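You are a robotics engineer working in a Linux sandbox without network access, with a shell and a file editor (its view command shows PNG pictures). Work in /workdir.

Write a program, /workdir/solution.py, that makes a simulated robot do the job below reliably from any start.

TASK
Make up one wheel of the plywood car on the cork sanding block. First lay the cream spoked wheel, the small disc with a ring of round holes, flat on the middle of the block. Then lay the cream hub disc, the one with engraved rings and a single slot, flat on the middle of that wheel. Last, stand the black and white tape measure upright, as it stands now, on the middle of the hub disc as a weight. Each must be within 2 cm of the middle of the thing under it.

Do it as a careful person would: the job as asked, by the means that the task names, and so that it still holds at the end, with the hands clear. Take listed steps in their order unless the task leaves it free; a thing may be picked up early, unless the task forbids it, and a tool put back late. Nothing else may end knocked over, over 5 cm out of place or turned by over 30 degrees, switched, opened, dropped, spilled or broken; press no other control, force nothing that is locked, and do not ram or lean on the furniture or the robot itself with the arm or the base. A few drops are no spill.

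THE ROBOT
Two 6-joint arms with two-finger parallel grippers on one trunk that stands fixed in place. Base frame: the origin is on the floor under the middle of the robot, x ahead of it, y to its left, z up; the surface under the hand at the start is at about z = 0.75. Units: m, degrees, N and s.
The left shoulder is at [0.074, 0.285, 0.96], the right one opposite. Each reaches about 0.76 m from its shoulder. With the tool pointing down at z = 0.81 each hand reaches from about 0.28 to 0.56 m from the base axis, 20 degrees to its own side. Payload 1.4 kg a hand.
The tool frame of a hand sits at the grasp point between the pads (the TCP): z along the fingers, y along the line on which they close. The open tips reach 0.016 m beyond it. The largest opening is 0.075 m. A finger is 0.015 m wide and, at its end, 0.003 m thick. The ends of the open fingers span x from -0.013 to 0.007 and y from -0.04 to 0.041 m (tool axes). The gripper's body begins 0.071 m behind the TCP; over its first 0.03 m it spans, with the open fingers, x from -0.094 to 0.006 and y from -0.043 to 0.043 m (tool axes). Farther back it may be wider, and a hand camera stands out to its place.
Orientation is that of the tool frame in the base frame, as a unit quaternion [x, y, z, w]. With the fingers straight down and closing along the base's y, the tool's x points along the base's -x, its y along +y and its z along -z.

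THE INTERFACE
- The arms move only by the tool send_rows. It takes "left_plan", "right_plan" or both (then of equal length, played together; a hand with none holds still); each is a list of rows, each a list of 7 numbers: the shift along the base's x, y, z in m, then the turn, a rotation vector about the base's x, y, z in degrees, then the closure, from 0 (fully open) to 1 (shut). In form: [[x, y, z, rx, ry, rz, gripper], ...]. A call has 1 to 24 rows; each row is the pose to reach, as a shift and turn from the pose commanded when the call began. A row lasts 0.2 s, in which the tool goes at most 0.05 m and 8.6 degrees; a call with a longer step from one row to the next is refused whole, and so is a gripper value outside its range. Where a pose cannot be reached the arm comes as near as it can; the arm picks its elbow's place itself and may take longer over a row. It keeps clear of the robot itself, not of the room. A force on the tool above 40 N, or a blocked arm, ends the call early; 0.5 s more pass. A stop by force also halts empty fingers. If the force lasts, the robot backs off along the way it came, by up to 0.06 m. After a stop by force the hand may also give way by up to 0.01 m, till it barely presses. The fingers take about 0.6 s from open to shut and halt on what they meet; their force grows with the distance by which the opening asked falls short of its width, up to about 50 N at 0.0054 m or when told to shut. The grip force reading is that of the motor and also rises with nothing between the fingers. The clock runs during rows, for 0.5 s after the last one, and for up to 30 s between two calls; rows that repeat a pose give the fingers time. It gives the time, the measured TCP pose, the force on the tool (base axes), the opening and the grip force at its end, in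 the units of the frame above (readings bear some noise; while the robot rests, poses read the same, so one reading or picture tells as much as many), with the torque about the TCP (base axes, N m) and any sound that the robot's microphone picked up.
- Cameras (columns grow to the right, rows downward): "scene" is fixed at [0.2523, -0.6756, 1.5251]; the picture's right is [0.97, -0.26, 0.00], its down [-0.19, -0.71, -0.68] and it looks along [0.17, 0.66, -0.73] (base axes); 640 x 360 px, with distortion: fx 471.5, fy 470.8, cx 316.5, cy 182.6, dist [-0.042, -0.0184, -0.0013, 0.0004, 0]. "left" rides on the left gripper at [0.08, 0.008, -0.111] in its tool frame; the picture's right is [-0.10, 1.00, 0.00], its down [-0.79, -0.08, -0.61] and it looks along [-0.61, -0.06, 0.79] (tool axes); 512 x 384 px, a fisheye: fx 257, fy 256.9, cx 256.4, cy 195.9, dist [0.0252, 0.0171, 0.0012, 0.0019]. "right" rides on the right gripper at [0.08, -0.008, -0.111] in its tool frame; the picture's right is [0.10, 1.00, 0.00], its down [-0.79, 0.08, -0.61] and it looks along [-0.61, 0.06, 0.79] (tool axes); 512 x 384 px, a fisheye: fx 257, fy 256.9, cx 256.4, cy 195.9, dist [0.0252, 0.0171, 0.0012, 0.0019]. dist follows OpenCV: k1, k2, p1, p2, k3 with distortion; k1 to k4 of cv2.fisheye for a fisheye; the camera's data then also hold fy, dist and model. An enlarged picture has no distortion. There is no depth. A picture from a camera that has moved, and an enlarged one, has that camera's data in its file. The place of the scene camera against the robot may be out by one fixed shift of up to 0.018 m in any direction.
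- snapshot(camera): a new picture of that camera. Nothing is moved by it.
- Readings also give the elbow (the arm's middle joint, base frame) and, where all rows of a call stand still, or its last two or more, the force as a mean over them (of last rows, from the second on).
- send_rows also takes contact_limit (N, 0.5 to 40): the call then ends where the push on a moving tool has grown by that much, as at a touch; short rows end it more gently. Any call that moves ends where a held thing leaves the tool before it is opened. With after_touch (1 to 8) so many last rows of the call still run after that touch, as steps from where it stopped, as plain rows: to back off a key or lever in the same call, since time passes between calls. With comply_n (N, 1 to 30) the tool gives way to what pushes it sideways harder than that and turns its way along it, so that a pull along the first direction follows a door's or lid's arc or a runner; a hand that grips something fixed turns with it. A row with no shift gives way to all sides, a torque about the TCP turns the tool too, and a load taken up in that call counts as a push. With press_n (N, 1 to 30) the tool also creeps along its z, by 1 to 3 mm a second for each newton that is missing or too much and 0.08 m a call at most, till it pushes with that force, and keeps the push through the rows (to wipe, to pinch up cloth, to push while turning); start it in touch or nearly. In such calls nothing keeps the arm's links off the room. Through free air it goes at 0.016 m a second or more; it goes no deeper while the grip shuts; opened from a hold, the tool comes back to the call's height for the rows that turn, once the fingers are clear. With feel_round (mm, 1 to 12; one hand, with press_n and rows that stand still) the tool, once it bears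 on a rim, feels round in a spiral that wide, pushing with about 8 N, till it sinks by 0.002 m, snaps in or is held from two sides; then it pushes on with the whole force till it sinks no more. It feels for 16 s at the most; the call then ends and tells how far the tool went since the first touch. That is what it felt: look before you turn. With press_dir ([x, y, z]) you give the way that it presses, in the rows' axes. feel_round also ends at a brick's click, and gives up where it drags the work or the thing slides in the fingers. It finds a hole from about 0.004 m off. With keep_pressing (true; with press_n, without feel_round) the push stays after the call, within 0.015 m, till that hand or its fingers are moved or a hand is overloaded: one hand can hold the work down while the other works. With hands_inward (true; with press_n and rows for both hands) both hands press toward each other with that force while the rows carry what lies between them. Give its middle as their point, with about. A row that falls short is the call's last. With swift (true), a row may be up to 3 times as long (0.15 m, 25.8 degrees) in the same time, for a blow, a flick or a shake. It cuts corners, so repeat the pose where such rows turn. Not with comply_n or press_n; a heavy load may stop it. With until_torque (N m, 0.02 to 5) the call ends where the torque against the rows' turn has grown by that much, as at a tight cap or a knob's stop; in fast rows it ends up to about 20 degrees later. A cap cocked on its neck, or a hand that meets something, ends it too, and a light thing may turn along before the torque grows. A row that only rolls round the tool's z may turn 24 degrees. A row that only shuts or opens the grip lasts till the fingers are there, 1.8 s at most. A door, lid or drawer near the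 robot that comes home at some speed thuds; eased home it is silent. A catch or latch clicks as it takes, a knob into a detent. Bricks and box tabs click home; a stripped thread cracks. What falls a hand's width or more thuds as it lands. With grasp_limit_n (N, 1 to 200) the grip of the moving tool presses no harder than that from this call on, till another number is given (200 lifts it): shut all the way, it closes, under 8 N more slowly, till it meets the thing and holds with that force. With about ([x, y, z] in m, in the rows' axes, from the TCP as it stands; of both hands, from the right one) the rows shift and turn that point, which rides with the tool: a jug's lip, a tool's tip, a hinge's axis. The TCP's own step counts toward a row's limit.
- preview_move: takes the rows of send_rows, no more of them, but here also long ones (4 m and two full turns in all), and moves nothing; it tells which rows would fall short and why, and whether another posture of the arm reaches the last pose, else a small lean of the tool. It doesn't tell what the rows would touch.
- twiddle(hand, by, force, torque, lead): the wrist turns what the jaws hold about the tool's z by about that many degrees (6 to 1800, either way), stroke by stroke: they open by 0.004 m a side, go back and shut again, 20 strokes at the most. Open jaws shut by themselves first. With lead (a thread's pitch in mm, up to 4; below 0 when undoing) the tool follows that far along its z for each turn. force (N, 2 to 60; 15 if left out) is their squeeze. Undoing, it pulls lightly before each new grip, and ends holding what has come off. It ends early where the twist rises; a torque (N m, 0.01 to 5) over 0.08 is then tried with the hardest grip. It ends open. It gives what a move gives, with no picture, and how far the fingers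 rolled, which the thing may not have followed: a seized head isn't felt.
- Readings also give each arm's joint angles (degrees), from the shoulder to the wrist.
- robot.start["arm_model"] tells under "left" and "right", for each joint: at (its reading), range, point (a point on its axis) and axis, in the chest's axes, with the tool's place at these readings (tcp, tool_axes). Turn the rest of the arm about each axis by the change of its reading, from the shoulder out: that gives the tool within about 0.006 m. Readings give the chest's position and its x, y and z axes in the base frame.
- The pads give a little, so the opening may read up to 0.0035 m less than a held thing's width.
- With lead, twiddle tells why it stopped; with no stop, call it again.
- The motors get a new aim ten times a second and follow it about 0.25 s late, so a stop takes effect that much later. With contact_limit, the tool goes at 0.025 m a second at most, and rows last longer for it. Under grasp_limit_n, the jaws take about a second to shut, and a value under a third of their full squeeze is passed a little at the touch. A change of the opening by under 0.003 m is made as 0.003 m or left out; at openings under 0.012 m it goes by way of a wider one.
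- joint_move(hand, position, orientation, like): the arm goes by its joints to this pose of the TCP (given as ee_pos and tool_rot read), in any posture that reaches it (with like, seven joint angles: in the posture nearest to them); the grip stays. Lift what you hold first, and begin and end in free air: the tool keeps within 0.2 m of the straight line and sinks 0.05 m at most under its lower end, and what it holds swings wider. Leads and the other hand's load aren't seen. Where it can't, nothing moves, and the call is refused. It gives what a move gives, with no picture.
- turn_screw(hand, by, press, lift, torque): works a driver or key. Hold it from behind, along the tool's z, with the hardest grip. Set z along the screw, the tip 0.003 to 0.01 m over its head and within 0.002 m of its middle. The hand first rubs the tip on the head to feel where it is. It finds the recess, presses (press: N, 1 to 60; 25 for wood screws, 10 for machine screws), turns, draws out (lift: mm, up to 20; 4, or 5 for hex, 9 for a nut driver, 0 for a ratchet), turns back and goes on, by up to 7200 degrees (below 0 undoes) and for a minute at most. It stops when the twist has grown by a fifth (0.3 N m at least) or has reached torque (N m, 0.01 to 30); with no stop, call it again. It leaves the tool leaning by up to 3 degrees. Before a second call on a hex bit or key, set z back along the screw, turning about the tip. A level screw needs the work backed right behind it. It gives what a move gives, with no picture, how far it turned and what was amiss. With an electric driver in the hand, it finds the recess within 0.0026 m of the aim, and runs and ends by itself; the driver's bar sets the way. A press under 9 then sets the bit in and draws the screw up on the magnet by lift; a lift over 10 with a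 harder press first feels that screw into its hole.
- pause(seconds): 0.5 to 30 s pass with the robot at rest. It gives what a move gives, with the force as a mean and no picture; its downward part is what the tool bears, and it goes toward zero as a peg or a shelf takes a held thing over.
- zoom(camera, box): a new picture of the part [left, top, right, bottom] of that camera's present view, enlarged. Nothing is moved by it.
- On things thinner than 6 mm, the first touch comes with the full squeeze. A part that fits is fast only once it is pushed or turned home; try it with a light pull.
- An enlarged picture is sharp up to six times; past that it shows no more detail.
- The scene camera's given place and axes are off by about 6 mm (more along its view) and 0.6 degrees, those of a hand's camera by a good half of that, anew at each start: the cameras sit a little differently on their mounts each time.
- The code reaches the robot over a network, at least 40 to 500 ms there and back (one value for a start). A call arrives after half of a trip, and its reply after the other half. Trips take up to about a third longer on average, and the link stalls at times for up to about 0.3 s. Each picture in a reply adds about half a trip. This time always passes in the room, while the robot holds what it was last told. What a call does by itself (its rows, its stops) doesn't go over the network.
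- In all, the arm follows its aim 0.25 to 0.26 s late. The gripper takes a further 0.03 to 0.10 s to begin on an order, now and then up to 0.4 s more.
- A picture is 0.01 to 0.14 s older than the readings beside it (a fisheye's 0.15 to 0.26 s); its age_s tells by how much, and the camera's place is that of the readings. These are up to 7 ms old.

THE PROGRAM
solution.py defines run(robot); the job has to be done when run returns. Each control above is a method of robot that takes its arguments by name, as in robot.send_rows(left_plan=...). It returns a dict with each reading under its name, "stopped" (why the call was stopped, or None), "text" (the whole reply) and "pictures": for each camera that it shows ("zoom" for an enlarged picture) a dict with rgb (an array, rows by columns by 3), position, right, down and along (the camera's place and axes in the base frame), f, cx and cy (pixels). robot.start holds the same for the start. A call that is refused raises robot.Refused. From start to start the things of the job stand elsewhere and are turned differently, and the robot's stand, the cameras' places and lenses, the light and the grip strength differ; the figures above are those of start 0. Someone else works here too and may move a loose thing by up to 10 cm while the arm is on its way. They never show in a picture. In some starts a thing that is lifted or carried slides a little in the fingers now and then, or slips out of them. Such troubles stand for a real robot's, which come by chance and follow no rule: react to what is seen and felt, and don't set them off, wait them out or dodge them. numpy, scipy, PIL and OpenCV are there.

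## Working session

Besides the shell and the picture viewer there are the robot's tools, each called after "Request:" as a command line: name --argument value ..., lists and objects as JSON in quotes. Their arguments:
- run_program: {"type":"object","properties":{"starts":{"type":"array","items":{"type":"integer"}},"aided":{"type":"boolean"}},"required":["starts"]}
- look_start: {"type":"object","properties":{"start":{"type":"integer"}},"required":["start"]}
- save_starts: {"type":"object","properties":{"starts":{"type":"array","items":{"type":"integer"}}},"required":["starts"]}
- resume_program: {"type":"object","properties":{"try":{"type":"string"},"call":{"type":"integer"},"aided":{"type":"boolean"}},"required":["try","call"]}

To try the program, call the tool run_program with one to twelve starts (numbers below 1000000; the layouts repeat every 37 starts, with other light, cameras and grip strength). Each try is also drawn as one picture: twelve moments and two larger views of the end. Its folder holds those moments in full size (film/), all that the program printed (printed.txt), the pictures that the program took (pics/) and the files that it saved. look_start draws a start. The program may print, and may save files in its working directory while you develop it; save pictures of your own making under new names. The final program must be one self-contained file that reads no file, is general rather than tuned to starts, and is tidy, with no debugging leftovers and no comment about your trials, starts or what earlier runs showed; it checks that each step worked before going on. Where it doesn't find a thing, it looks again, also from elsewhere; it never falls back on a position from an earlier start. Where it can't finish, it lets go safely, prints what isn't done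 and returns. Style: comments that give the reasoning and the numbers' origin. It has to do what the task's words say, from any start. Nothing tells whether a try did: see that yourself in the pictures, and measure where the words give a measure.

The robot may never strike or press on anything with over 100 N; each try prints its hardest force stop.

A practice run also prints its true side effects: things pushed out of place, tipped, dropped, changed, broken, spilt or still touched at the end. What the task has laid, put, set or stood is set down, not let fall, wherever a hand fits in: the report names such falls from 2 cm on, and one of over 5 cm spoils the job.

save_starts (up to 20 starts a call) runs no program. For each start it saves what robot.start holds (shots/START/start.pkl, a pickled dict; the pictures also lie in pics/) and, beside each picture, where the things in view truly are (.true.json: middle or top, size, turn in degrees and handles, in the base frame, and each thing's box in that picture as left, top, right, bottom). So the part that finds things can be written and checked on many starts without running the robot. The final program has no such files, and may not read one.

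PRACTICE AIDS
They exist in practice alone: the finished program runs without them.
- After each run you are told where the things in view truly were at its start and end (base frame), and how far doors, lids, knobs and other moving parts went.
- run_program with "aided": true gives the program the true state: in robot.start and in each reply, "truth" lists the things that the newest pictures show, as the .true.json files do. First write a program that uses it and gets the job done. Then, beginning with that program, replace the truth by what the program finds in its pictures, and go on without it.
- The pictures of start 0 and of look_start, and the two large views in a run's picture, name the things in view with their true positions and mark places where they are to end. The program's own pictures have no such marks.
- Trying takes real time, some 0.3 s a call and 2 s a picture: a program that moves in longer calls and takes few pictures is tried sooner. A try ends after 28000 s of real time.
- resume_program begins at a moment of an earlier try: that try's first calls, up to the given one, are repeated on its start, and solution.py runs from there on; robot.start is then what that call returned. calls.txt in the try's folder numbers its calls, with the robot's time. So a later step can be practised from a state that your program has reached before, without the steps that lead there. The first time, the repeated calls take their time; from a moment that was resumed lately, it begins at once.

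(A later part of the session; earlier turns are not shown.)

```bash
cd /workdir && cat src/b2_solid.py src/c_arm.py
```

```text
# -- the block and the tape measure


def likeness(rgb, name):
    """1 for the thing's colour, -1 for the mat and the other thing, 0 for what tells nothing."""
    blue = blueness(rgb)
    mat = ramp(blue, 0.2, 0.36)
    if name == BLOCK:
        return ramp(blue, -0.06, -0.16) - mat
    cork = ramp(blue, -0.13, -0.2)  # warm light tints the black case nearly that much
    light = np.median(rgb[..., 2][mat > 0.5]) if mat.max() > 0.5 else 255
    green = ramp(rgb[..., 1] / (rgb[..., ::2].max(-1) + 10), 1.0, 1.15)  # a tray of its size is green
    dark = ramp(rgb[..., 0] / light, 0.64, 0.5) * (1 - mat) * (1 - cork) * (1 - green)
    # The case's label is blue and its clip mirrors the mat: small blue patches tell nothing.
    patches, _ = ndimage.label(mat > 0)
    return dark - mat * (np.bincount(patches.ravel())[patches] > 1200) - cork


class Silhouette:
    """Fits the outline of the block or the tape measure, both convex, to a picture."""

    def __init__(self, view, name, centre, reach, level=True):
        self.name, self.reach = name, reach
        self.shape = corners(Thing(name, np.zeros(3), np.eye(3)))
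        self.plan = Plan(view, centre, reach + 0.08, level)
        self.like = likeness(self.plan.rgb, name) * self.plan.known
        self.sums = np.cumsum(self.like, axis=1, dtype=float) - self.like / 2

    def hull(self, point, rot):
        pixels = np.clip(self.plan.pixels(point + self.shape @ rot.T), 0, len(self.like) - 1)
        return pixels[cv2.convexHull(pixels.astype(np.float32), returnPoints=False)[:, 0]]

    def cover(self, point, rot):
        """The sum of the likeness inside the outline, taken along it (Green's theorem)."""
        hull = self.hull(point, rot)
        edges = np.roll(hull, -1, axis=0) - hull
        along = hull[:, None] + edges[:, None] * np.linspace(0.02, 0.98, 25)[:, None]
        return sample(self.sums, along).mean(1) @ edges[:, 1]

    def fit(self, point, rot, shifts, turns, doubt=0.01):
        """The best pose, moving along and about the given axes; `doubt` ties it to the guess."""
        shifts, turns = np.array(shifts) * 0.001, np.reshape(turns, (-1, 3)) * np.radians(1.5)

        def pose(x):
            return (point + x[:len(shifts)] @ shifts,
                    Rotation.from_rotvec(x[len(shifts):] @ turns).as_matrix() @ rot)

        size = len(shifts) + len(turns)
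        simplex = np.vstack([np.zeros(size), 4 * np.eye(size)])
        best = minimize(lambda x: doubt * x @ x - self.cover(*pose(x)), simplex[0], method="Nelder-Mead",
                        options=dict(initial_simplex=simplex, xatol=0.1, fatol=0.5))
        return Thing(self.name, *pose(best.x))

    def share(self, thing, shown=0.55):
        """The thing's colour inside the outline less that in a band round it. The band rules
        out larger things of that colour, such as the display base or the robot."""
        outside = np.ones(self.like.shape, np.uint8)
        cv2.fillConvexPoly(outside, np.int32(self.hull(thing.point, thing.rot)), 0)
        distance = cv2.distanceTransform(outside, cv2.DIST_L2, 3)
        inside, band, known = outside == 0, (distance > 3) & (distance < 9), self.plan.known > 0
        if inside.sum() < 1000 or min(known[inside].mean(), known[band].mean()) < shown:
            return -1.0
        return self.like[inside & known].mean() - 2 * np.maximum(self.like[band & known], 0).mean()

    def search(self):
        """Upright fits to the likeliest blobs, each with its share."""
        colour = np.maximum(self.like, 0)
        blobs = cv2.GaussianBlur(colour, (0, 0), 14) - cv2.blur(colour, (131, 131))
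        turns = Rotation.from_rotvec(np.outer([0, 45, 90, 135], UP), degrees=True).as_matrix()
        fits = [max((self.fit(point, rot, np.eye(3)[:2], [UP]) for rot in turns),
                    key=lambda fit: self.cover(fit.point, fit.rot))
                for point, _ in self.plan.peaks(blobs, 0.15, self.reach, 10)]
        return [(self.share(fit), fit) for fit in fits]


# ---------------------------------------------------------------------------- an arm

Sighting = namedtuple("Sighting", "q place rot middle normal height blur spot")


class Arm:
    """One arm: its kinematics, its calibration, and moves to true poses."""

    JOINTS = [0, 1, 3, 4, 5, 6]  # the third of the seven readings is a dummy
    # How far each joint at least trails its command through friction (three quarters of
    # the usual lag, so that adding it never overshoots).
    LAG = np.radians([0.14, 0.6, 0.3, 0.22, 0.1, 0.15])
    STIFFNESS = np.array([80, 80, 80, 30, 10, 10])  # N m a radian, from the sag under a load
    # Expected size of the errors: joint zeros (mostly at the wrist), a shift of the whole
    # arm, and the turn and shift of the camera on its mount.
    SPREAD = np.r_[np.radians([0.7, 0.7, 0.7, 4, 4, 4]), [0.007] * 3,
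                   np.radians([0.4] * 3), [0.003] * 3]

    def __init__(self, robot, side):
        self.robot, self.side, self.outward = robot, side, 1 if side == "left" else -1
        start = robot.start
        model, chest = start["arm_model"][side], np.array(start["chest position"])
        self.q_model = np.radians(model["at"])[self.JOINTS]
        self.pivots = np.array(model["point"])[self.JOINTS] + chest
        self.axes = unit(np.array(model["axis"])[self.JOINTS])
        self.tcp = np.array(model["tcp"]) + chest
        self.tool = Rotation.from_matrix(np.array(model["tool_axes"]).T).as_matrix()
        # Keep 3 degrees off the joints' ends, and the elbow bent: a straight arm is unsteady.
        self.limits = np.radians(np.array(model["range"])[self.JOINTS] + [3, -3])
        self.limits[2, 0] = np.radians(28)
        self.neutral = self.q_model * [0, 1, 1, 1, 1, 0]
        self.errors = np.zeros(len(self.SPREAD))
        self.sightings, self.tip_rays, self.last_disc = [], None, None
        self.gap, self.held = OPENING, None  # the held thing is kept in the tool frame
        self.note(start)
        self.q_aim, self.at_rest = self.q.copy(), True
        self.first_view = View(start["pictures"][side], self)

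    # -- kinematics

    def chain(self, q):
        """TCP, tool axes, Jacobian and joint places for rows of joint angles."""
        rot, shift = np.tile(np.eye(3), (len(q), 1, 1)), np.zeros((len(q), 3))
        axes, pivots = [], []
        for axis, pivot, angle in zip(self.axes, self.pivots, (q - self.q_model).T):
            axes.append(rot @ axis)
            pivots.append(rot @ pivot + shift)
            rot = rot @ Rotation.from_rotvec(np.outer(angle, axis)).as_matrix()
            shift = pivots[-1] - rot @ pivot
        point = rot @ self.tcp + shift
        axes, pivots = np.stack(axes, 1), np.stack(pivots, 1)
        jacobian = np.concatenate([np.cross(axes, point[:, None] - pivots), axes], 2)
        return point, rot @ self.tool, jacobian.transpose(0, 2, 1), pivots

    def true_chain(self, q, errors=None):
        """The same with the calibration; it leaves the TCP's start place nearly as read."""
        errors = self.errors if errors is None else errors
        point, rot, jacobian, pivots = self.chain(np.vstack([q, self.q_model]) + errors[:6])
        shift = errors[6:9] + self.tcp - point[-1]
        return point[:-1] + shift, rot[:-1], jacobian[:-1], pivots[:-1] + shift

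    def solve(self, points, rots, chain, seed=None):
        """Joint angles for rows of poses, and by how much each is missed. Place goes before
        turn: a degree counts as about a millimetre."""
        q = np.tile(self.neutral if seed is None else seed, (len(points), 1))
        low, high = self.limits.T if seed is None else (seed - 0.1, seed + 0.1)
        weights = np.array([1, 1, 1, 0.05, 0.05, 0.05])
        for _ in range(40):
            point, rot, jacobian, _ = chain(q)
            turn = Rotation.from_matrix(rots @ rot.transpose(0, 2, 1)).as_rotvec()
            miss, jacobian = np.c_[points - point, turn] * weights, jacobian * weights[:, None]
            if np.abs(miss).max() < 1e-6:
                break
            # Damped by the miss, or it would swing about where a pose is out of reach.
            damping = (2e-5 + 0.2 * np.linalg.norm(miss[:, :3], axis=1))[:, None, None] * np.eye(6)
            for _ in range(3):  # a joint that would pass its end stays, and the others make up for it
                back = jacobian.transpose(0, 2, 1)
                step = np.linalg.solve(back @ jacobian + damping, back @ miss[..., None])[..., 0]
                jacobian = jacobian * ~(((q <= low) & (step < 0)) | ((q >= high) & (step > 0)))[:, None]
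            step /= np.maximum(1, np.abs(step).max(1, keepdims=True) / 0.3)
            q = np.clip(q + step, low, high)
        return q, np.abs(miss).max(1)

    def joints_for(self, poses):
        """Joint angles for true poses, and by how much each is missed or lies too near the stand."""
        points, yaws, leans = (np.array(column, float) for column in zip(*poses))
        q, miss = self.solve(points, tool_axes(yaws, leans), self.true_chain)
        point, rot, _, _ = self.chain(q)
        hand = point[:, None] + turned(rot[:, None], gripper_points(OPENING))
        front = np.where(hand[..., 2] < STAND_TOP, STAND, CHEST)
        return q, np.maximum(miss, (front - hand[..., 0]).max(1))

    def frame(self):
        """The true TCP and tool axes."""
        point, rot, _, _ = self.true_chain(self.q[None])
        return point[0], rot[0]

    def pose(self):
        point, rot = self.frame()
        yaw = np.degrees(np.arctan2(-rot[0, 1], rot[1, 1]))
        return Pose(point, yaw, np.degrees(np.arctan2(rot[:, 2] @ heading(yaw), -rot[2, 2])))

    def note(self, reply):
        """Take in the readings; the pose is read more finely than the joint angles are."""
        self.reply = reply
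        rot = Rotation.from_quat(reply[self.side + "_tool_rot"]).as_matrix()
        seed = np.radians(reply[self.side + "_joint angles"])[self.JOINTS]
        point = np.array(reply[self.side + "_ee_pos"])
        self.q = self.solve(point[None], rot[None], self.chain, seed)[0][0]
        self.width = reply[self.side + "_gripper_width"]

    # -- calibration

    def mounted(self, picture):
        """The picture's camera in the tool frame, as read."""
        point, rot, _, _ = self.chain(self.q[None])
        return rot[0].T @ (picture["position"] - point[0]), rot[0].T @ camera_axes(picture)

    def cameras(self, q, places, rots, errors=None):
        """True places and axes of the camera for rows of joint angles and read mounts."""
        errors = self.errors if errors is None else errors
        point, rot, _, _ = self.true_chain(q, errors)
        mount = Rotation.from_rotvec(errors[9:12]).as_matrix()
        return point + turned(rot, places + errors[12:15]), rot @ mount @ rots

    def outlook(self):
        """The camera as it stands now, for aiming an enlarged picture."""
        view = copy.copy(self.first_view)
        view.q = self.q
        return view

    def learn(self, disc, height):
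        """Calibrate on a disc whose top lies level at that height."""
        distance = np.linalg.norm(disc.middle)
        slant = np.linalg.norm(np.cross(disc.middle / distance, disc.facing))
        # An outline gives the tilt to about 0.12 degrees at 0.16 m and a slant of 30 degrees.
        blur = np.radians(0.12) * max(1, distance / 0.16 * 0.5 / max(slant, 0.05))
        self.sightings.append(Sighting(disc.view.q, *disc.view.mount, disc.middle, disc.facing,
                                       height, blur, len(self.sightings)))
        self.calibrate()
        last, self.last_disc = self.last_disc, disc
        if last and last.name == disc.name and apart(last.thing().point, disc.thing().point) < 0.008:
            self.sightings[-1] = self.sightings[-1]._replace(spot=self.sightings[-2].spot)
            self.calibrate()  # it has not been moved, so the two sightings must agree

    def calibrate(self):
        """Fit the errors so that the discs seen lie level, each at its height and in one
        place, and so that the fingertips are where the camera sees them."""
        spots = sorted({s.spot for s in self.sightings})
        if spots:
            q, places, rots, middles, normals, heights, blur, spot = (
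                np.array(column) for column in zip(*self.sightings))
            member = np.equal.outer(spot, spots).astype(float)

        def misfit(scaled):
            errors, parts = scaled * self.SPREAD, [scaled]
            if self.tip_rays is not None:
                place, rays, pads = self.tip_rays
                rays = Rotation.from_rotvec(errors[9:12]).apply(rays)
                parts.append(np.cross(pads - place - errors[12:15], rays).ravel() / 1e-4)
            if spots:
                place, rot = self.cameras(q, places, rots, errors)
                seen = place + turned(rot, middles)
                means = member.T @ seen / member.sum(0)[:, None]
                # The joints' play leaves some 0.6 mm that no calibration takes up.
                parts += [(seen - member @ means)[:, :2].ravel() / 6e-4,
                          (seen[:, 2] - heights) / 6e-4,
                          (turned(rot, normals)[:, :2] / blur[:, None]).ravel()]
            return np.concatenate(parts)

        fit = least_squares(misfit, self.errors / self.SPREAD, loss="soft_l1", f_scale=3)
        self.errors = fit.x * self.SPREAD

    # -- moves

    def play(self, aims, rest=1, **options):
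        """Send the arm through rows of joint angles, as shifts and turns of the tool."""
        path, self.at_rest = [self.q_aim], False
        for aim in aims:
            point, rot, _, _ = self.chain(np.array([path[-1], aim]))
            turn = np.degrees(Rotation.from_matrix(rot[1] @ rot[0].T).magnitude())
            # A row may go 0.05 m and 8.6 degrees; leave room for the curve between two aims.
            count = int(max(np.linalg.norm(point[1] - point[0]) / 0.042, turn / 7)) + 1
            path += list(np.linspace(path[-1], aim, count + 1)[1:])
        path += [path[-1]] * rest
        for first in range(0, len(path) - 1, 20):  # 20 rows keep a call's turn under 180 degrees
            part = np.array(path[first:first + 21])
            point, rot, _, _ = self.chain(part)
            turns = Rotation.from_matrix(rot[1:] @ rot[0].T).as_rotvec(degrees=True)
            rows = np.c_[point[1:] - point[0], turns, np.full(len(turns), 1 - self.gap / OPENING)]
            self.note(self.robot.send_rows(**{self.side + "_plan": rows.tolist()}, **options))
            short = any("out of reach" in key for key in self.reply)
            if self.reply["stopped"] or short:
                self.q_aim = self.q.copy()  # the command now lies about at the tool
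                raise Trouble(f"the {self.side} arm {self.reply['stopped'] or 'has fallen short'}")
            self.q_aim = part[-1]

    def glide(self, *poses, speed=0.15):
        """Go along straight lines through the poses, easing in and out of each, and lead each
        joint by its lag in the direction in which it last turned."""
        steps, last = [], self.pose()
        for pose in poses:
            turn = np.hypot(pose.yaw - last.yaw, pose.lean - last.lean)
            count = int(max(np.linalg.norm(pose.point - last.point) / (0.2 * speed), turn / 5)) + 2
            steps += between(last, pose, np.sin(np.linspace(0, np.pi / 2, count + 1)[1:]) ** 2)
            last = pose
        q, leads = self.joints_for(steps)[0], [np.zeros(6)]
        for change in np.diff(np.vstack([self.q, q]), axis=0):
            leads.append(np.clip(leads[-1] + change / np.radians(0.1), -1, 1))
        self.play(q + self.LAG * leads[1:] + self.sag(q))
        return q[-1]

    def come_to_rest(self):
        """The soft arm sways by a centimetre for a second or two after a move, far more than
        its motors read, so a picture is only good for measuring once they stand quite still."""
        for _ in range(3):
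            if not self.at_rest:
                before = self.frame()[0]
                self.note(self.robot.pause(seconds=0.5))
                self.at_rest = np.linalg.norm(self.frame()[0] - before) < 0.0005

    def travel(self, pose):
        """Go to a high pose, rising clear of everything first."""
        here = self.pose()
        rise = [shifted(here, (SAFE - here.point[2]) * UP)] if here.point[2] < SAFE - 0.015 else []
        self.glide(*rise, pose)

    def sag(self, q):
        """How far the joints give under the tape measure, which weighs about 2 N."""
        weight = 2.0 if self.held and self.held.name == TAPE else 0.0
        return self.chain(q)[2][:, 2] * weight / self.STIFFNESS

    def settle(self, pose, within=0.001, speed=0.15):
        """Go there, then work off what friction has left, joint by joint."""
        goal = self.glide(pose, speed=speed)
        point, rot, _, _ = self.true_chain(goal[None])
        sag = self.sag(goal[None])[0]
        for _ in range(6):
            now, axes = self.frame()
            turn = np.degrees(Rotation.from_matrix(axes @ rot[0].T).magnitude())
            if np.linalg.norm(now - point[0]) < within and turn < 500 * within:  # 0.5 degrees a mm
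                break
            if now[2] - point[0, 2] > 0.015:  # friction alone leaves it 6 mm high at most
                raise Trouble(f"the {self.side} hand has come down on something")
            miss = goal - self.q
            way = np.sign(miss)
            # Friction takes up 2 degrees at most; more would only press on what holds the hand up.
            lead = np.clip(way * (self.q_aim - sag - self.q), self.LAG, np.radians(2.5))
            pushed = goal + sag + way * lead
            self.play([np.where(np.abs(miss) > np.radians(0.04), pushed, self.q_aim)])

    def sink(self, depth):
        """Put the command lower by that much; on a surface each mm presses with about 0.5 N."""
        point, rot, _, _ = self.true_chain(self.q_aim[None])
        depths = np.linspace(0, depth, int(depth / 0.004) + 2)[1:]
        points = point - np.outer(depths, UP)
        self.play(self.solve(points, np.repeat(rot, len(points), 0), self.true_chain, self.q_aim)[0])

    def holds(self):
        return bool(self.held) and abs(self.width - SIZE[self.held.name][1]) < 0.006

    def jaws(self, gap, **options):
        self.gap, self.last_disc = gap, None
        self.play([self.q_aim], rest=2, **options)
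```

```bash
cd /workdir && cat src/d_bench.py
```

```text
# ---------------------------------------------------------------------------- the bench

MIDDLE, EVERYWHERE = np.array([0.42, 0.0, TABLE + PLY]), 0.46  # all that the two arms can reach
NEARBY = 0.14  # someone may move a thing by 0.1 m, and an uncalibrated look is 0.04 m out
SIDES = [(0, 0), (40, 10), (-40, 20), (20, 25), (-20, 5)]  # the hand's turn and lean for a look


class Bench:
    """What is known of the things, and the looks that keep it up to date."""

    def __init__(self, robot):
        self.robot = robot
        self.arms = [Arm(robot, "left"), Arm(robot, "right")]
        self.things = {}  # where each was last seen
        self.ruled_out = {name: [] for name in STACK}  # where each was looked for in vain
        self.stacked = 0  # how many have been seen in their place on the block
        self.clear_views = {arm: [] for arm in self.arms}

    def other(self, arm):
        return self.arms[1 - self.arms.index(arm)]

    def support(self, name, point):
        """The height of what a thing at that place rests on."""
        block = self.things.get(BLOCK)
        if name == BLOCK or not block or distance_to(block, at_height(point, block.point[2])) > 0:
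            return TABLE
        under = min(self.stacked, STACK.index(name) - 1) if apart(point, block.point) < 0.02 else 0
        return top(block)[2] + under * PLY

    def on_block(self, name):
        return name in self.things and self.support(name, self.things[name].point) > TABLE

    def forget(self, name):
        self.ruled_out[name].append(self.things.pop(name).point)

    def summit(self):
        """Where the next thing belongs."""
        return top(self.things[BLOCK]) + self.stacked * PLY * UP

    # -- reading pictures

    def snapshot(self, arm=None):
        camera = arm.side if arm else "scene"
        return View(self.robot.snapshot(camera=camera)["pictures"][camera], arm)

    def zoom(self, view, points):
        reply = self.robot.zoom(camera=view.arm.side if view.arm else "scene", box=view.box(points))
        return View(reply["pictures"]["zoom"], view.arm)

    def close_up(self, view, point, reach):
        """The disc in an enlarged picture of that place, or None."""
        close = self.zoom(view, point + (reach + 0.018) * circle(UP, 8))
        discs = (read_disc(close, *spot) for spot in round_spots(close, point, reach, 3))
        return next(filter(None, discs), None)

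    def gauge(self, disc):
        """Note a disc that lies on something; if it lies as expected, calibrate the arm on it."""
        arm, seen = disc.view.arm, disc.thing()
        height = self.support(disc.name, seen.point) + PLY
        if height > TABLE + SIZE[BLOCK][2] + 1.5 * PLY:
            # The wheel shows past the hub that lies on it and so falsifies the outline's size
            # and tilt. Only the direction holds; the height is known.
            eye = disc.view.camera()[0]
            point = eye + (top(seen) - eye) * (height - eye[2]) / (top(seen)[2] - eye[2])
            DBG("disc on disc", top(seen) * 1000, round(tilt(seen.rot[:, 2]), 2), point * 1000)
            seen = Thing(disc.name, point - PLY / 2 * UP, np.eye(3))
        elif arm:
            # What is unexpected narrows from the arm's raw error down to less than a ply.
            count = len(arm.sightings)
            if (abs(top(seen)[2] - height) < max(0.002, 0.03 / (1 + 2 * count))
                    and tilt(seen.rot[:, 2]) < max(2, 12 / (1 + count))):
                arm.learn(disc, height)
            DBG("disc", arm.side, disc.name, "raw", top(seen) * 1000, round(tilt(seen.rot[:, 2]), 2), "cal", top(disc.thing()) * 1000, round(tilt(disc.thing().rot[:, 2]), 2), len(arm.sightings) > count)
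            seen = disc.thing()
        self.things[disc.name] = seen
        return seen

    def spot_discs(self, view, names, centre, reach):
        """Note and return those of the named discs that a fresh picture shows near there."""
        seen = {}
        for point, _ in round_spots(view, centre, reach):
            disc = len(seen) < len(names) and self.close_up(view, point, 0.012)
            if disc and disc.name in names and disc.name not in seen:
                seen[disc.name] = self.gauge(disc)
        return seen

    def spot_solid(self, view, name, centre, reach):
        floors = {TABLE, self.summit()[2]} if name == TAPE and BLOCK in self.things else {TABLE}
        fits = []
        for floor in floors:
            outline = Silhouette(view, name, at_height(centre, floor + SIZE[name][2] / 2), reach)
            # The robot's own stand is as black as the tape measure.
            fits += [(share, fit) for share, fit in outline.search()
                     if share > 0.3 and apart(fit.point, centre) < reach and fit.point[0] > STAND
                     and abs(self.support(name, fit.point) - floor) < 0.01]
        if not fits:
            return None
        # Of two likely shapes, the one nearer the expected place is the likelier.
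        share, self.things[name] = max(fits, key=lambda pair: pair[0] - apart(pair[1].point, centre))
        DBG("solid", view.arm.side if view.arm else "scene", name, self.things[name].point * 1000, round(bearing(self.things[name].rot[:, 0])), round(share, 2))
        return self.things[name]

    def spot(self, view, name):
        """Whether the picture shows the thing anywhere but where a close look found nothing."""
        find, names = (self.spot_discs, [name]) if name in DISCS else (self.spot_solid, name)
        if find(view, names, MIDDLE, EVERYWHERE):
            if all(apart(self.things[name].point, place) > 0.02 for place in self.ruled_out[name]):
                return True
            del self.things[name]
        return False

    def inspect(self, arm, discs, centre):
        """A picture from where the hand is, and what it shows of the block, the tape measure
        and the named discs near that centre."""
        arm.come_to_rest()
        view, seen = self.snapshot(arm), {}
        # The block comes first, as it tells what the others rest on.
        for name in (BLOCK, TAPE):
            if name in self.things and not (arm.held and arm.held.name == name):
                seen[name] = self.spot_solid(view, name, self.things[name].point, NEARBY)
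        if discs:
            seen.update(self.spot_discs(view, discs, centre, NEARBY))
        seen = {name: thing for name, thing in seen.items() if thing}
        self.note_clear(view, seen.values())
        return view, seen

    def bare_cream(self, view, thing):
        """The area in which a lower disc shows on the block beside the topmost thing."""
        plan = Plan(view, top(self.things[BLOCK]), 0.04)
        beside = np.zeros(plan.known.shape, np.uint8)
        cv2.circle(beside, (40, 40), 27, 1, -1)  # stays 4 mm inside the block's long edges
        outline = cv2.convexHull(np.int32(plan.pixels(corners(thing)).round()))
        cv2.fillConvexPoly(beside, outline, 0)
        cv2.polylines(beside, [outline], True, 0, 7)  # 3 mm for the outline's error
        cream = creaminess(cv2.GaussianBlur(plan.rgb, (0, 0), 1.0))
        cork = likeness(plan.rgb, BLOCK) > 0.9
        pale = (cream > 2 * np.median(cream[cork])) & (np.abs(blueness(plan.rgb)) < 0.15)
        # The opening takes out the cork's own pale grains.
        return ndimage.binary_opening(pale * beside * plan.known, np.ones((3, 3))).sum() * plan.STEP ** 2

    # -- room to move in

    def note_clear(self, view, things):
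        """Keep each pixel's distance from the clutter: all but the mat and the given things."""
        clear = np.uint8(blueness(cv2.GaussianBlur(view.rgb, (0, 0), 0.7)) > 0.28)
        for thing in things:
            outline = cv2.convexHull(np.int32(view.pixels(corners(thing)).round()))
            cv2.fillConvexPoly(clear, outline, 1)
            cv2.polylines(clear, [outline], True, 1, 5)
        known = view.open_part() > 0
        distance = cv2.distanceTransform(clear | ~known, cv2.DIST_L2, 3)
        self.clear_views[view.arm].append((view, np.where(known, distance, -1)))

    def clearance(self, arm, points):
        """How far points surely are from the clutter, or -1 where no picture shows them.
        A point is free if any picture shows the mat behind it."""
        best = np.full(points.shape[:-1], -1.0)
        for view, distance in self.clear_views[arm][-8:]:
            place, rot = view.camera()
            local = (points - place) @ rot
            pixels = np.clip(view.lens(local).round(), 0, np.array(distance.shape[::-1]) - 1).astype(int)
            free = distance[pixels[..., 1], pixels[..., 0]]
            pixel_size = np.linalg.norm(local, axis=-1) / view.focal[0]
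            best = np.maximum(best, np.where(free < 0, -1, free * pixel_size))
        return best

    def crowding(self, arm, poses, shape, moved):
        """For each pose, how near the points of a shape (tool frame) come to anything but the
        moved thing: 0 is clear, 10 may touch, and 30 or more does."""
        places, yaws, leans = (np.array(column, float) for column in zip(*poses))
        points = places[:, None] + turned(tool_axes(yaws, leans)[:, None], shape)
        heights, cost = points[..., 2], np.zeros(len(poses))
        for name, thing in self.things.items():
            upper = self.support(name, thing.point) + SIZE[name][2]
            on_top = name != TAPE and heights.min(1) > upper - 0.003
            margin = 0.007 if name in DISCS else 0.015
            if name != moved:
                near = np.maximum(1 - distance_to(thing, points).min(1) / margin, 0)
                cost += np.where(on_top, 0, 30 * near ** 2)
        if self.clear_views[arm]:
            clearance = self.clearance(arm, points)
            near = np.where(clearance < 0, 0.1, ramp(clearance, 0.007, 0) ** 2)
            # Near the mat a point that is not seen free is in the clutter; higher up it may
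            # only lie in front of flat parts, so there it takes many points to count.
            cost += 12 * (near * (heights < TABLE + 0.006)).max(1) + 0.4 * (near * (heights < CLUTTER)).sum(1)
        return cost

    # -- going to look

    def park(self, arm):
        """Out to its own side, where the other arm and its camera do not reach."""
        pose = Pose(np.array([0.27, 0.42 * arm.outward, TABLE + 0.2]), 20 * arm.outward, 0)
        if apart(arm.pose().point, pose.point) > 0.05:
            arm.travel(pose)

    def look_from(self, arm, name, turn, least_lean):
        """Inspect a thing from a high pose whose fingers point just short of it, turned by so
        much from the arm's own direction and leaning no more than the reach needs."""
        point = self.things[name].point
        yaw = bearing(point - arm.pivots[0]) + turn
        leans = np.arange(least_lean, 41, 5)
        backs = 0.015 + (SAFE - TABLE) * np.tan(np.radians(leans))
        poses = [Pose(at_height(point, SAFE) - back * heading(yaw), yaw, lean)
                 for back, lean in zip(backs, leans)]
        self.park(self.other(arm))
        arm.travel(poses[np.maximum(arm.joints_for(poses)[1], REACHED).argmin()])
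        # Halfway up the block, the discs on it and those on the mat both seem near their size.
        return self.inspect(arm, DISCS if name == BLOCK else [name] * (name in DISCS), point)

    def look(self, arm, name, also=None):
        """Look at a thing from one side after another, till it and the other named one show.
        Returns the last picture that shows it, with all that is in that picture."""
        found = None
        for side in SIDES[:3]:
            before = self.things[name].point
            view, seen = self.look_from(arm, name, *side)
            if name in seen:
                found = view, seen
                # If it was moved meanwhile, this was a look from far aside, which is not exact.
                if (also or name) in seen and apart(seen[name].point, before) < 0.04:
                    break
        if not found:
            self.forget(name)
            raise Trouble(f"the {name} is no longer where it was")
        return found

    def get_ready(self, arm):
        """Calibrate an arm: on its fingertips against bare mat, then on a disc from three sides."""
        for out in (0.3, 0.2, 0.1, 0.4):
            if arm.tip_rays is None:
                self.park(self.other(arm))
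                arm.travel(Pose(np.array([0.27, out * arm.outward, SAFE]), 0, 0))
                point, rot = arm.frame()
                tips = point + grid([TIP_X], [-0.05, 0.05], [TIP_Z]) @ rot.T
                arm.tip_rays = tip_rays(self.zoom(arm.outlook(), tips))
                arm.calibrate()
                DBG("tips", arm.side, arm.tip_rays is not None, arm.errors[12:] * 1000)
        for name in sorted(DISCS, key=lambda name: apart(self.things[name].point, arm.pivots[0])):
            for side in SIDES:
                if len(arm.sightings) >= 3:
                    return
                self.look_from(arm, name, *side)
        for name in DISCS:
            self.forget(name)
        raise Trouble(f"the {arm.side} hand's camera shows no disc where it was")

    def search(self, name):
        """Find a thing anywhere: by the scene camera, else by each hand from high above."""
        if self.spot(self.snapshot(), name):
            return
        for arm in self.arms:
            self.park(arm)
        if self.spot(self.snapshot(), name):
            return
        for x, out, lean in [(0.36, 0.12, 0), (0.42, 0.25, 15), (0.42, 0.0, 15), (0.27, 0.2, 0)]:
            for arm in self.arms:
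                arm.travel(Pose(np.array([x, out * arm.outward, TABLE + 0.22]), 0, lean))
                arm.come_to_rest()
                if self.spot(self.snapshot(arm), name):
                    return
                self.park(arm)
        self.ruled_out[name].clear()  # it may have been there after all
        raise Trouble(f"no camera shows the {name}")
```

```bash
cd /workdir && cat src/e_job.py; cat dev/inject_clutter.py
```

```text
# ---------------------------------------------------------------------------- the job

LEANS = np.arange(0, 36, 5)  # beyond that the hand's camera comes down to the block's height
YAWS = np.arange(-160, 161, 10)
# The jaws open 7 mm a side round a disc and 12 mm round the tape measure, to fit in by neighbours.
GAP = {WHEEL: 0.044, HUB: 0.044, TAPE: 0.058}
# In N. Under 8 N the jaws shut slowly; a hard bite can shoot a disc out like a pip.
SQUEEZE = {WHEEL: 7, HUB: 7, TAPE: 200}
# How far a thing can slide down in the fingers and still be held.
SLIDE = {WHEEL: 0.0, HUB: 0.0, TAPE: 0.02}
# From the near rim of a disc between the fingertips toward the hand's camera (tool frame).
SIGHT_LINE = np.linspace([0.022, 0, 0.008], [0.05, 0, -0.05], 8)


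def grip_pose(thing, yaw, lean):
    """A disc is pinched with the fingertips on the ground. The tape measure is held a little
    over its middle, so that it hangs straight."""
    if thing.name == TAPE:
        return Pose(thing.point + 0.008 * UP, yaw, lean)
    # Of a leaning fingertip only the corner is as low as the rim, so that must meet its middle.
    back = np.interp(lean, [0, 10, 25, 35], [0.005, 0.0035, 0.0015, 0.0008])
    corner = foot(thing) - back * heading(yaw)
    return Pose(corner - tool_axes(yaw, lean) @ [TIP_X, 0, TIP_Z], yaw, lean)


def in_tool(thing, point, rot):
    return Thing(thing.name, (thing.point - point) @ rot, rot.T @ thing.rot)


def in_room(thing, point, rot):
    return Thing(thing.name, point + rot @ thing.point, rot @ thing.rot)


def put_pose(held, goal, like):
    """A pose turned like the given one, with the held thing's middle over the goal and its
    lowest point or a fingertip's at that height."""
    rot = tool_axes(like.yaw, like.lean)
    lowest = (np.vstack([corners(held), [TIP_X, 0, TIP_Z]]) @ rot[2]).min()
    return like._replace(point=goal - at_height(rot @ held.point, lowest))


def turn_cost(name, turn):
    """The tape measure is to stand as it stood, so it is turned as little as the reach allows."""
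    turn = np.abs(turn)
    return turn / 15 + np.maximum(turn - 25, 0) / 2 if name == TAPE else turn / 100


class Job(Bench):
    """The three moves, each of them looked at afterwards and made again if it did not hold."""

    def __init__(self, robot):
        super().__init__(robot)
        self.reviewer = None  # the arm that has seen the stack since a thing was last moved
        self.tries = Counter()  # how often each arm has gone for each thing
        self.setbacks = Trouble, robot.Refused

    # -- planning

    def strain(self, arm, poses, name, spare=0.008):
        """The cost of working at each pose: infinite out of reach, else mostly the crowding.
        The way up from it must be in reach too, with some to spare for what a closer look corrects."""
        farther = [shifted(pose, spare * unit(at_height(pose.point - arm.pivots[0], 0)) + rise * UP)
                   for rise in (0, 0.04 + 3 * spare) for pose in poses]
        q, miss = arm.joints_for(farther)
        cost = (self.crowding(arm, poses, gripper_points(GAP[name]), name)
                + np.array([pose.lean for pose in poses]) / 15 + q[:len(poses), -1] ** 2 / 3)
        return np.where(miss.reshape(2, -1).max(0) < REACHED, cost, np.inf)

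    def plan(self, arm, name, goal):
        """The cost and pose of the best grip that also serves at the goal with the same lean."""
        thing = self.things[name]
        yaws = YAWS if name in DISCS else (bearing(thing.rot[:, 0]) + 90) % 180 + np.array([-270, -90, 90])
        there = thing._replace(point=goal + SIZE[name][2] / 2 * UP)
        picks = [grip_pose(thing, yaw, lean) for lean in LEANS for yaw in yaws]
        puts = [grip_pose(there, yaw, lean) for lean in LEANS for yaw in YAWS]
        onward = (self.strain(arm, puts, name).reshape(len(LEANS), 1, -1)
                  + turn_cost(name, yaws[:, None] - YAWS)).min(2).ravel()
        if name in DISCS:
            onward += np.minimum(self.crowding(arm, picks, SIGHT_LINE, name) / 4, 5)
        else:  # second best: a grip 12 mm higher keeps the fingertips over a block beside it
            picks, onward = picks + [shifted(pose, 0.012 * UP) for pose in picks], np.r_[onward, onward + 3]
        cost = self.strain(arm, picks, name) + onward
        cost[[abs(pose.yaw) > YAWS.max() for pose in picks]] = np.inf
        return cost.min(), picks[cost.argmin()]

    def plan_put(self, arm, grip, goal):
        name = arm.held.name
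        yaws = np.array([yaw for yaw in grip.yaw + np.arange(-150, 151, 5) if abs(yaw) <= YAWS.max()])
        poses = [put_pose(arm.held, goal, grip._replace(yaw=yaw)) for yaw in yaws]
        cost = self.strain(arm, poses, name, spare=0) + turn_cost(name, yaws - grip.yaw)
        if np.isinf(cost.min()):
            raise Trouble(f"the {arm.side} arm cannot reach the {name}'s place with this grip")
        DBG(" put", poses[cost.argmin()].point * 1000, round(poses[cost.argmin()].yaw), round(cost.min(), 1))
        return poses[cost.argmin()]

    def free_spot(self, arm, name):
        """A patch of bare mat, 0.14 m across, where both arms can work."""
        spots = grid([0.30, 0.34, 0.38, 0.42], np.linspace(-0.18, 0.18, 13), [TABLE])
        patch = np.vstack([radius * circle(UP, 24) for radius in np.linspace(0.005, 0.07, 10)])
        cost = self.crowding(arm, [Pose(spot, 0, 0) for spot in spots], patch, name)
        return spots[np.argmin(cost + 20 * np.abs(spots[:, 1]))]

    # -- taking hold

    def check_room(self, arm, name, grip):
        """Before the fingers go down: has the block or the tape measure been moved into their way?"""
        before, shape = dict(self.things), gripper_points(GAP[name])
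        planned = self.crowding(arm, [grip], shape, name)[0]
        seen = self.inspect(arm, [], grip.point)[1]
        moved = [each for each in seen if apart(seen[each].point, before[each].point) > 0.025]
        if moved and (name in moved or self.crowding(arm, [grip], shape, name)[0] > planned + 5):
            raise Trouble(f"the {moved[0]} has been moved")

    def aim_at_disc(self, arm, name):
        """A close look on the way down. None if something hides the disc: then the last look
        holds, and the jaws' width will tell."""
        arm.come_to_rest()
        before = self.things[name]
        disc = self.close_up(arm.outlook(), top(before), 0.012)
        if disc and disc.name == name:
            return disc
        self.inspect(arm, [name], before.point)
        if apart(self.things[name].point, before.point) > 0.012:
            raise Trouble(f"the {name} is no longer under the hand")
        DBG("  blind")
        return None

    def pinch(self, arm, name, grip):
        """Both fingertips down beside a disc; returns it as last seen."""
        arm.glide(shifted(grip, 0.035 * UP), speed=0.08)
        self.check_room(arm, name, grip)
        disc = self.aim_at_disc(arm, name)
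        seen = self.gauge(disc) if disc else self.things[name]
        grip, drift = grip_pose(seen, grip.yaw, grip.lean), np.zeros(3)
        for _ in range(3):
            aim = shifted(grip, -drift)
            arm.settle(shifted(aim, 0.008 * UP), speed=0.04)
            arm.glide(aim, speed=0.015)
            arm.sink(0.007)  # through the joints' friction, to rest on the tips with a few N
            disc = self.aim_at_disc(arm, name)
            seen = disc.thing() if disc else seen
            now = arm.pose()
            miss = now.point - grip_pose(seen, now.yaw, now.lean).point
            along, across = miss @ heading(grip.yaw), miss @ heading(grip.yaw + 90)
            DBG("  touch miss along, across, up", np.array([along, across, miss[2]]) * 1000, "tool", in_tool(seen, *arm.frame()).point * 1000, "roll", round(np.degrees(seen.rot[:, 2] @ arm.frame()[1][:, 1]), 2), "F", arm.reply[arm.side + "_ft_force"])
            # The tip's edge is 12 mm long, the jaws centre the disc, and its rim is 3 mm high.
            if abs(along) < 0.0025 and abs(across) < 0.004 and miss[2] < 0.002:
                break
            drift += at_height(miss, np.clip(miss[2], 0, 0.003))
        return seen

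    def aim_at_tape(self, arm):
        arm.come_to_rest()
        before = self.things[TAPE]
        outline = Silhouette(self.snapshot(arm), TAPE, before.point, 0.02, level=False)
        seen = outline.fit(before.point, before.rot, np.eye(3)[:2], [UP])
        DBG("  clasp", seen.point * 1000, round(bearing(seen.rot[:, 0]), 1), round(outline.share(seen, shown=0.3), 2))
        if outline.share(seen, shown=0.3) < 0.3 or apart(seen.point, before.point) > 0.015:
            raise Trouble("the tape measure is no longer under the hand")
        self.things[TAPE] = seen
        return seen

    def clasp(self, arm, grip):
        """Down on both sides of the tape measure; returns it as last seen."""
        over = foot(self.things[TAPE])[2] + SIZE[TAPE][2] + TIP_Z + 0.012
        arm.glide(grip._replace(point=at_height(grip.point, over)), speed=0.08)
        self.check_room(arm, TAPE, grip)
        seen = self.aim_at_tape(arm)
        yaw = grip.yaw + (bearing(seen.rot[:, 0]) - grip.yaw + 90) % 180 - 90
        for height in (over, grip.point[2]):
            arm.settle(Pose(at_height(seen.point, height), yaw, grip.lean), 0.002, speed=0.05)
        return self.aim_at_tape(arm)

    def take(self, arm, name, grip):
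        arm.gap = GAP[name]
        arm.travel(grip._replace(point=at_height(grip.point, SAFE)))
        thing = self.pinch(arm, name, grip) if name in DISCS else self.clasp(arm, grip)
        arm.jaws(0, grasp_limit_n=SQUEEZE[name])
        DBG("  width", arm.width)
        if abs(arm.width - SIZE[name][1]) > 0.004:  # the pads give by up to 3.5 mm
            raise Trouble(f"the jaws shut to {1000 * arm.width:.0f} mm on the {name}")
        held = in_tool(thing, *arm.frame())
        arm.held = held._replace(point=held.point * [1, 0, 1])  # the jaws have centred it

    def check_hold(self, arm):
        """See how the thing sits in the fingers now; it may have slid."""
        name = arm.held.name
        if not arm.holds():
            raise Trouble(f"the {name} has slipped out of the fingers")
        point, rot = arm.frame()
        guess = in_room(arm.held, point, rot)
        if name in DISCS:
            disc = self.close_up(arm.outlook(), top(guess), 0.012)
            seen = disc.thing() if disc and disc.name == name else guess
        else:
            # Its distance from the camera shows badly, but it can hardly slide any way but down.
            outline = Silhouette(self.snapshot(arm), TAPE, guess.point, 0.03, level=False)
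            seen = outline.fit(guess.point, guess.rot, [UP], [], doubt=0.05)
            DBG("  share", round(outline.share(seen, shown=0.3), 2))
            seen = seen if outline.share(seen, shown=0.3) > 0.3 else guess
        DBG("  held", name, "moved", (seen.point - guess.point) * 1000, "at", seen.point * 1000, "tilt", round(tilt(seen.rot[:, 2]), 1), arm.width, seen is guess)
        arm.held = in_tool(seen, point, rot)

    # -- carrying and setting down

    def carry(self, arm, goal, put):
        """To a pose beside and over the goal, from where the held thing does not hide it. The
        lowest way is taken that would be clear even after a slide, so that a slip is a short fall."""
        here, name = arm.pose(), arm.held.name
        load, down = corners(arm.held), -UP @ arm.frame()[1]
        shape = np.vstack([gripper_points(arm.width), load, load + SLIDE[name] * down])
        across = (0.055 if name in DISCS else 0.09) * heading(put.yaw + 90)  # the latter clears the block
        side = np.sign((here.point - put.point) @ across) or 1
        routes, costs = [], []
        for rise in (0.016, 0.035, 0.065):  # the last clears the car from the block's height
            for way in (side, -side):
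                end = shifted(put, way * across + rise * UP)
                start = here._replace(point=at_height(here.point, max(end.point[2], here.point[2] + 0.016)))
                path = between(start, end, np.linspace(0, 1, 12))
                routes.append((rise * UP, way * across, start))
                costs.append(self.crowding(arm, path, shape, name).max() + 60 * rise + (way != side)
                             + 3000 * arm.joints_for([end])[1][0])
        DBG("  routes", np.array(costs))
        rise, aside, start = routes[np.argmin(costs)]
        arm.glide(start, speed=0.05)
        self.check_hold(arm)
        end = shifted(put_pose(arm.held, goal, put), rise + aside)
        slid = max(end.point[2] - put.point[2] - rise[2], 0)
        if slid > SLIDE[name] + 0.008:
            raise Trouble(f"the {name} is sliding out of the fingers")
        arm.glide(shifted(start, slid * UP), end, speed=0.1)

    def set_down(self, arm, goal, put):
        """From beside the goal: over it, down onto it, and away upward."""
        name, here = arm.held.name, arm.pose()
        self.check_hold(arm)
        put = put_pose(arm.held, goal, put)
        height = max(here.point[2], put.point[2] + 0.012 + SLIDE[name])
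        arm.glide(*(pose._replace(point=at_height(pose.point, height)) for pose in (here, put)), speed=0.07)
        if name == TAPE:
            self.check_hold(arm)
            put = put_pose(arm.held, goal, put)
        arm.settle(shifted(put, 0.008 * UP), 0.0012, speed=0.04)
        if name == TAPE:
            arm.glide(put, speed=0.015)
            arm.sink(0.003)  # till the hub bears its weight
        else:
            arm.glide(shifted(put, 0.001 * UP), speed=0.015)  # pressed on, opening tips would drag the wheel
        DBG("  release miss", (arm.pose().point - put.point) * 1000, "F", arm.reply[arm.side + "_ft_force"])
        self.let_go(arm)

    def let_go(self, arm):
        """Open, a little at first so that the thing is not flicked, and rise straight up."""
        if arm.held:
            thing = in_room(arm.held, *arm.frame())
            height = self.support(thing.name, thing.point) + SIZE[thing.name][2] / 2  # even if it fell
            self.things[thing.name], arm.held = thing._replace(point=at_height(thing.point, height)), None
            arm.jaws(SIZE[thing.name][1] + 0.008)
            if thing.name == TAPE:
                arm.jaws(GAP[TAPE])
        elif arm.gap == 0:
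            arm.jaws(arm.width + 0.008)
        here = arm.pose()
        arm.glide(here._replace(point=at_height(here.point, max(SAFE, here.point[2]))), speed=0.06)
        arm.gap = OPENING

    def deliver(self, arm, grip, again):
        """Set the held thing on top of the stack, wherever that is by then. `again` tells that
        it has just been lifted off the block."""
        for _ in range(3):
            base, goal = STACK[self.stacked], self.summit()
            put = self.plan_put(arm, grip, goal)
            self.carry(arm, goal, put)
            seen = self.inspect(arm, [base] * (base in DISCS), goal)[1]
            if apart(self.summit(), goal) > 0.025:
                continue
            if again and base == WHEEL and WHEEL not in seen:
                base = BLOCK  # fingertips that rest on the block pinch the wheel along with the hub
            if base not in seen or apart(seen[base].point, self.summit()) > 0.02:
                raise Trouble(f"the {base} is no longer where it was")
            return self.set_down(arm, top(seen[base]), put)
        raise Trouble("the sanding block keeps being moved")

    def bring(self, arm, grip, spot):
        put = self.plan_put(arm, grip, spot)
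        self.carry(arm, spot, put)
        self.set_down(arm, spot, put)

    def move(self, arm, name, spot=None):
        """Take a thing to the top of the stack, or to a spot on the mat. If that cannot be
        done, it goes back onto the mat."""
        self.reviewer = None
        self.tries[arm, name] += 1
        self.look(arm, name)
        cost, grip = self.plan(arm, name, self.summit() if spot is None else spot)
        DBG(" grip", arm.side, round(cost, 1), grip.point * 1000, grip.yaw, grip.lean)
        if np.isinf(cost):
            raise Trouble(f"the {name} is out of the {arm.side} arm's reach")
        self.take(arm, name, grip)
        grip, origin, again = arm.pose(), foot(self.things[name]), self.on_block(name)
        try:
            if spot is None:
                self.deliver(arm, grip, again)
            else:
                self.bring(arm, grip, spot)
        except Trouble:
            if arm.holds() and apart(arm.pose().point, grip.point) > 0.02:
                self.bring(arm, grip, self.free_spot(arm, name) if again else origin)
            raise

    def release(self, arm):
        """After a trouble: straight down with whatever is still held, then let go and rise."""
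        with suppress(*self.setbacks):  # a stop on the way down means that it rests on something
            if arm.holds():
                thing = in_room(arm.held, *arm.frame())
                ground = at_height(thing.point, self.support(thing.name, thing.point))
                arm.glide(put_pose(arm.held, ground, arm.pose()), speed=0.03)
        with suppress(*self.setbacks):
            if arm.gap < OPENING:
                self.let_go(arm)

    # -- the steps

    def review(self, arm, within, hoped):
        """Look at the block, in the hope that so many are stacked on it, and count them. The
        lowest thing that shows is the top; those under it were counted before they were covered."""
        view, seen = self.look(arm, BLOCK, also=STACK[hoped])
        off = {name: apart(thing.point, seen[BLOCK].point) for name, thing in seen.items()}
        # The next thing counts too if it has slipped out right over its place.
        level = next((level for level in range(1, self.stacked + 2)
                      if off.get(STACK[level], np.inf) < (np.inf if level <= hoped else 0.03)), hoped)
        name, self.reviewer = STACK[level], arm
        DBG(" review", level, *([(seen[name].point - seen[BLOCK].point) * 1000, "tilt", round(tilt(seen[name].rot[:, 2]), 1), "cream", round(self.bare_cream(view, seen[name]) * 1e6)] if name in seen else ["unseen"]))
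        if name not in seen or off[name] > within or tilt(seen[name].rot[:, 2]) > 4:
            level -= 1
        elif level > 1 and self.bare_cream(view, seen[name]) > 1e-4:
            level = 1  # so much of a disc sticks out where the hub is 10 mm off the wheel
        self.stacked = level

    def step(self, within):
        """The next move, and a look at what came of it."""
        for name in [BLOCK] + STACK[self.stacked + 1:]:
            if name not in self.things:
                self.search(name)
        for arm in self.arms:
            if len(arm.sightings) < 3:
                self.get_ready(arm)
        name, before = STACK[self.stacked + 1], self.stacked
        # An arm that has failed at a thing leaves it to the other, if that is about as handy.
        costs = [self.plan(arm, name, self.summit())[0] + 4 * self.tries[arm, name] for arm in self.arms]
        DBG("STEP", name, "arm costs", np.array(costs), "t", max(arm.reply["time_s"] for arm in self.arms))
        arm = self.arms[np.argmin(costs)]
        if arm is not self.reviewer:
            self.review(arm, within, before)
        if self.stacked != before:
            return
        # What belongs higher up but lies on the block is set aside first; so is what one arm
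        # must pass on to the other.
        aside = [name] * bool(np.isinf(min(costs))) + list(filter(self.on_block, STACK[before + 2:]))
        if aside:
            arm = min(self.arms, key=lambda arm: apart(arm.pivots[0], self.things[aside[-1]].point))
            self.look(arm, aside[-1])
            self.move(arm, aside[-1], self.free_spot(arm, aside[-1]))
        else:
            self.move(arm, name)
            self.review(arm, within, before + 1)

    def do(self):
        troubles = Counter()
        for attempt in range(14):
            try:
                # Things within 10 mm of the block's middle are within the task's 20 mm of each
                # other. Retries may use a little more, rather than take all apart again.
                self.step(within=np.interp(attempt, [2, 6], [0.01, 0.016]))
            except self.setbacks as trouble:
                print("Trouble:", trouble)
                troubles[str(trouble)] += 1
                for arm in self.arms:
                    self.release(arm)
            if self.stacked == 3 or max(troubles.values(), default=0) == 5:
                break
        for arm in self.arms:
            with suppress(*self.setbacks):
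                self.park(arm)
        for level, name in enumerate(STACK[1:]):
            state = "in its place" if level < self.stacked else "NOT in its place"
            print(f"The {name} is {state} on the {STACK[level]}.")


def run(robot):
    Job(robot).do()

# ==== DEV ONLY: drop each disc once among the loose parts
_run2 = run
def run(robot):
    rng = np.random.default_rng(int(abs(robot.start["left_ee_pos"][0]) * 1e5))
    left = {WHEEL: 1, HUB: 1, TAPE: 0}
    if rng.random() < ONE: left[DISCS[rng.integers(2)]] = 0
    parts = [t for t in robot.start["truth"] if t["name"] not in STACK and t["foot_top_z"][1] < 0.76 and t["centre"][0] < 0.66 and abs(t["centre"][1]) < 0.22 and t["size"][1] > 0.018]
    tall = [t for t in robot.start["truth"] if t["name"] not in DISCS and t["foot_top_z"][1] >= 0.765]
    o = Job.set_down
    def set_down(s, arm, goal, put):
        name = arm.held.name
        if left[name] and goal[2] > TABLE + 0.02:
            left[name] -= 1
            for _ in range(400):
                t = parts[rng.integers(len(parts))]
                a, w = heading(t["yaw"]), heading(t["yaw"] + 90)
                spot = at_height(np.array(t["centre"]) + a * rng.uniform(-1, 1) * (t["size"][0] / 2 + 0.004) + w * rng.uniform(-1, 1) * (t["size"][1] / 2 + 0.008), TABLE + 0.012)
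                if any(apart(spot, u["centre"]) < 0.075 + u["size"][0] / 4 for u in tall): continue
                y0 = bearing(spot - arm.pivots[0]); ps = [put_pose(arm.held, spot, put._replace(yaw=y0, lean=l)) for l in range(0, 36, 5)]
                m = arm.joints_for(ps)[1]
                if m.min() < REACHED: break
            else:
                DBG("DROP none"); return o(s, arm, goal, put)
            p = ps[int(np.argmax(m < REACHED))]
            z = 0.86 if apart(s.things[TAPE].point, (p.point + arm.pose().point) / 2) < 0.13 else 0.82
            arm.glide(*(x._replace(point=at_height(x.point, z)) for x in (arm.pose(), p))); arm.glide(p, speed=0.08); arm.come_to_rest()
            arm.jaws(0.04); arm.glide(shifted(p, 0.02 * UP)); arm.jaws(0)
            tt = [x for x in s.robot.snapshot(camera="scene").get("truth", []) if x["name"] == name]
            DBG("DROP", name, t["name"], [(np.round(np.array(x["centre"]) * 1000), x["tilt"]) for x in tt])
        o(s, arm, goal, put)
    Job.set_down = set_down
    try: _run2(robot)
    finally: Job.set_down = o
```

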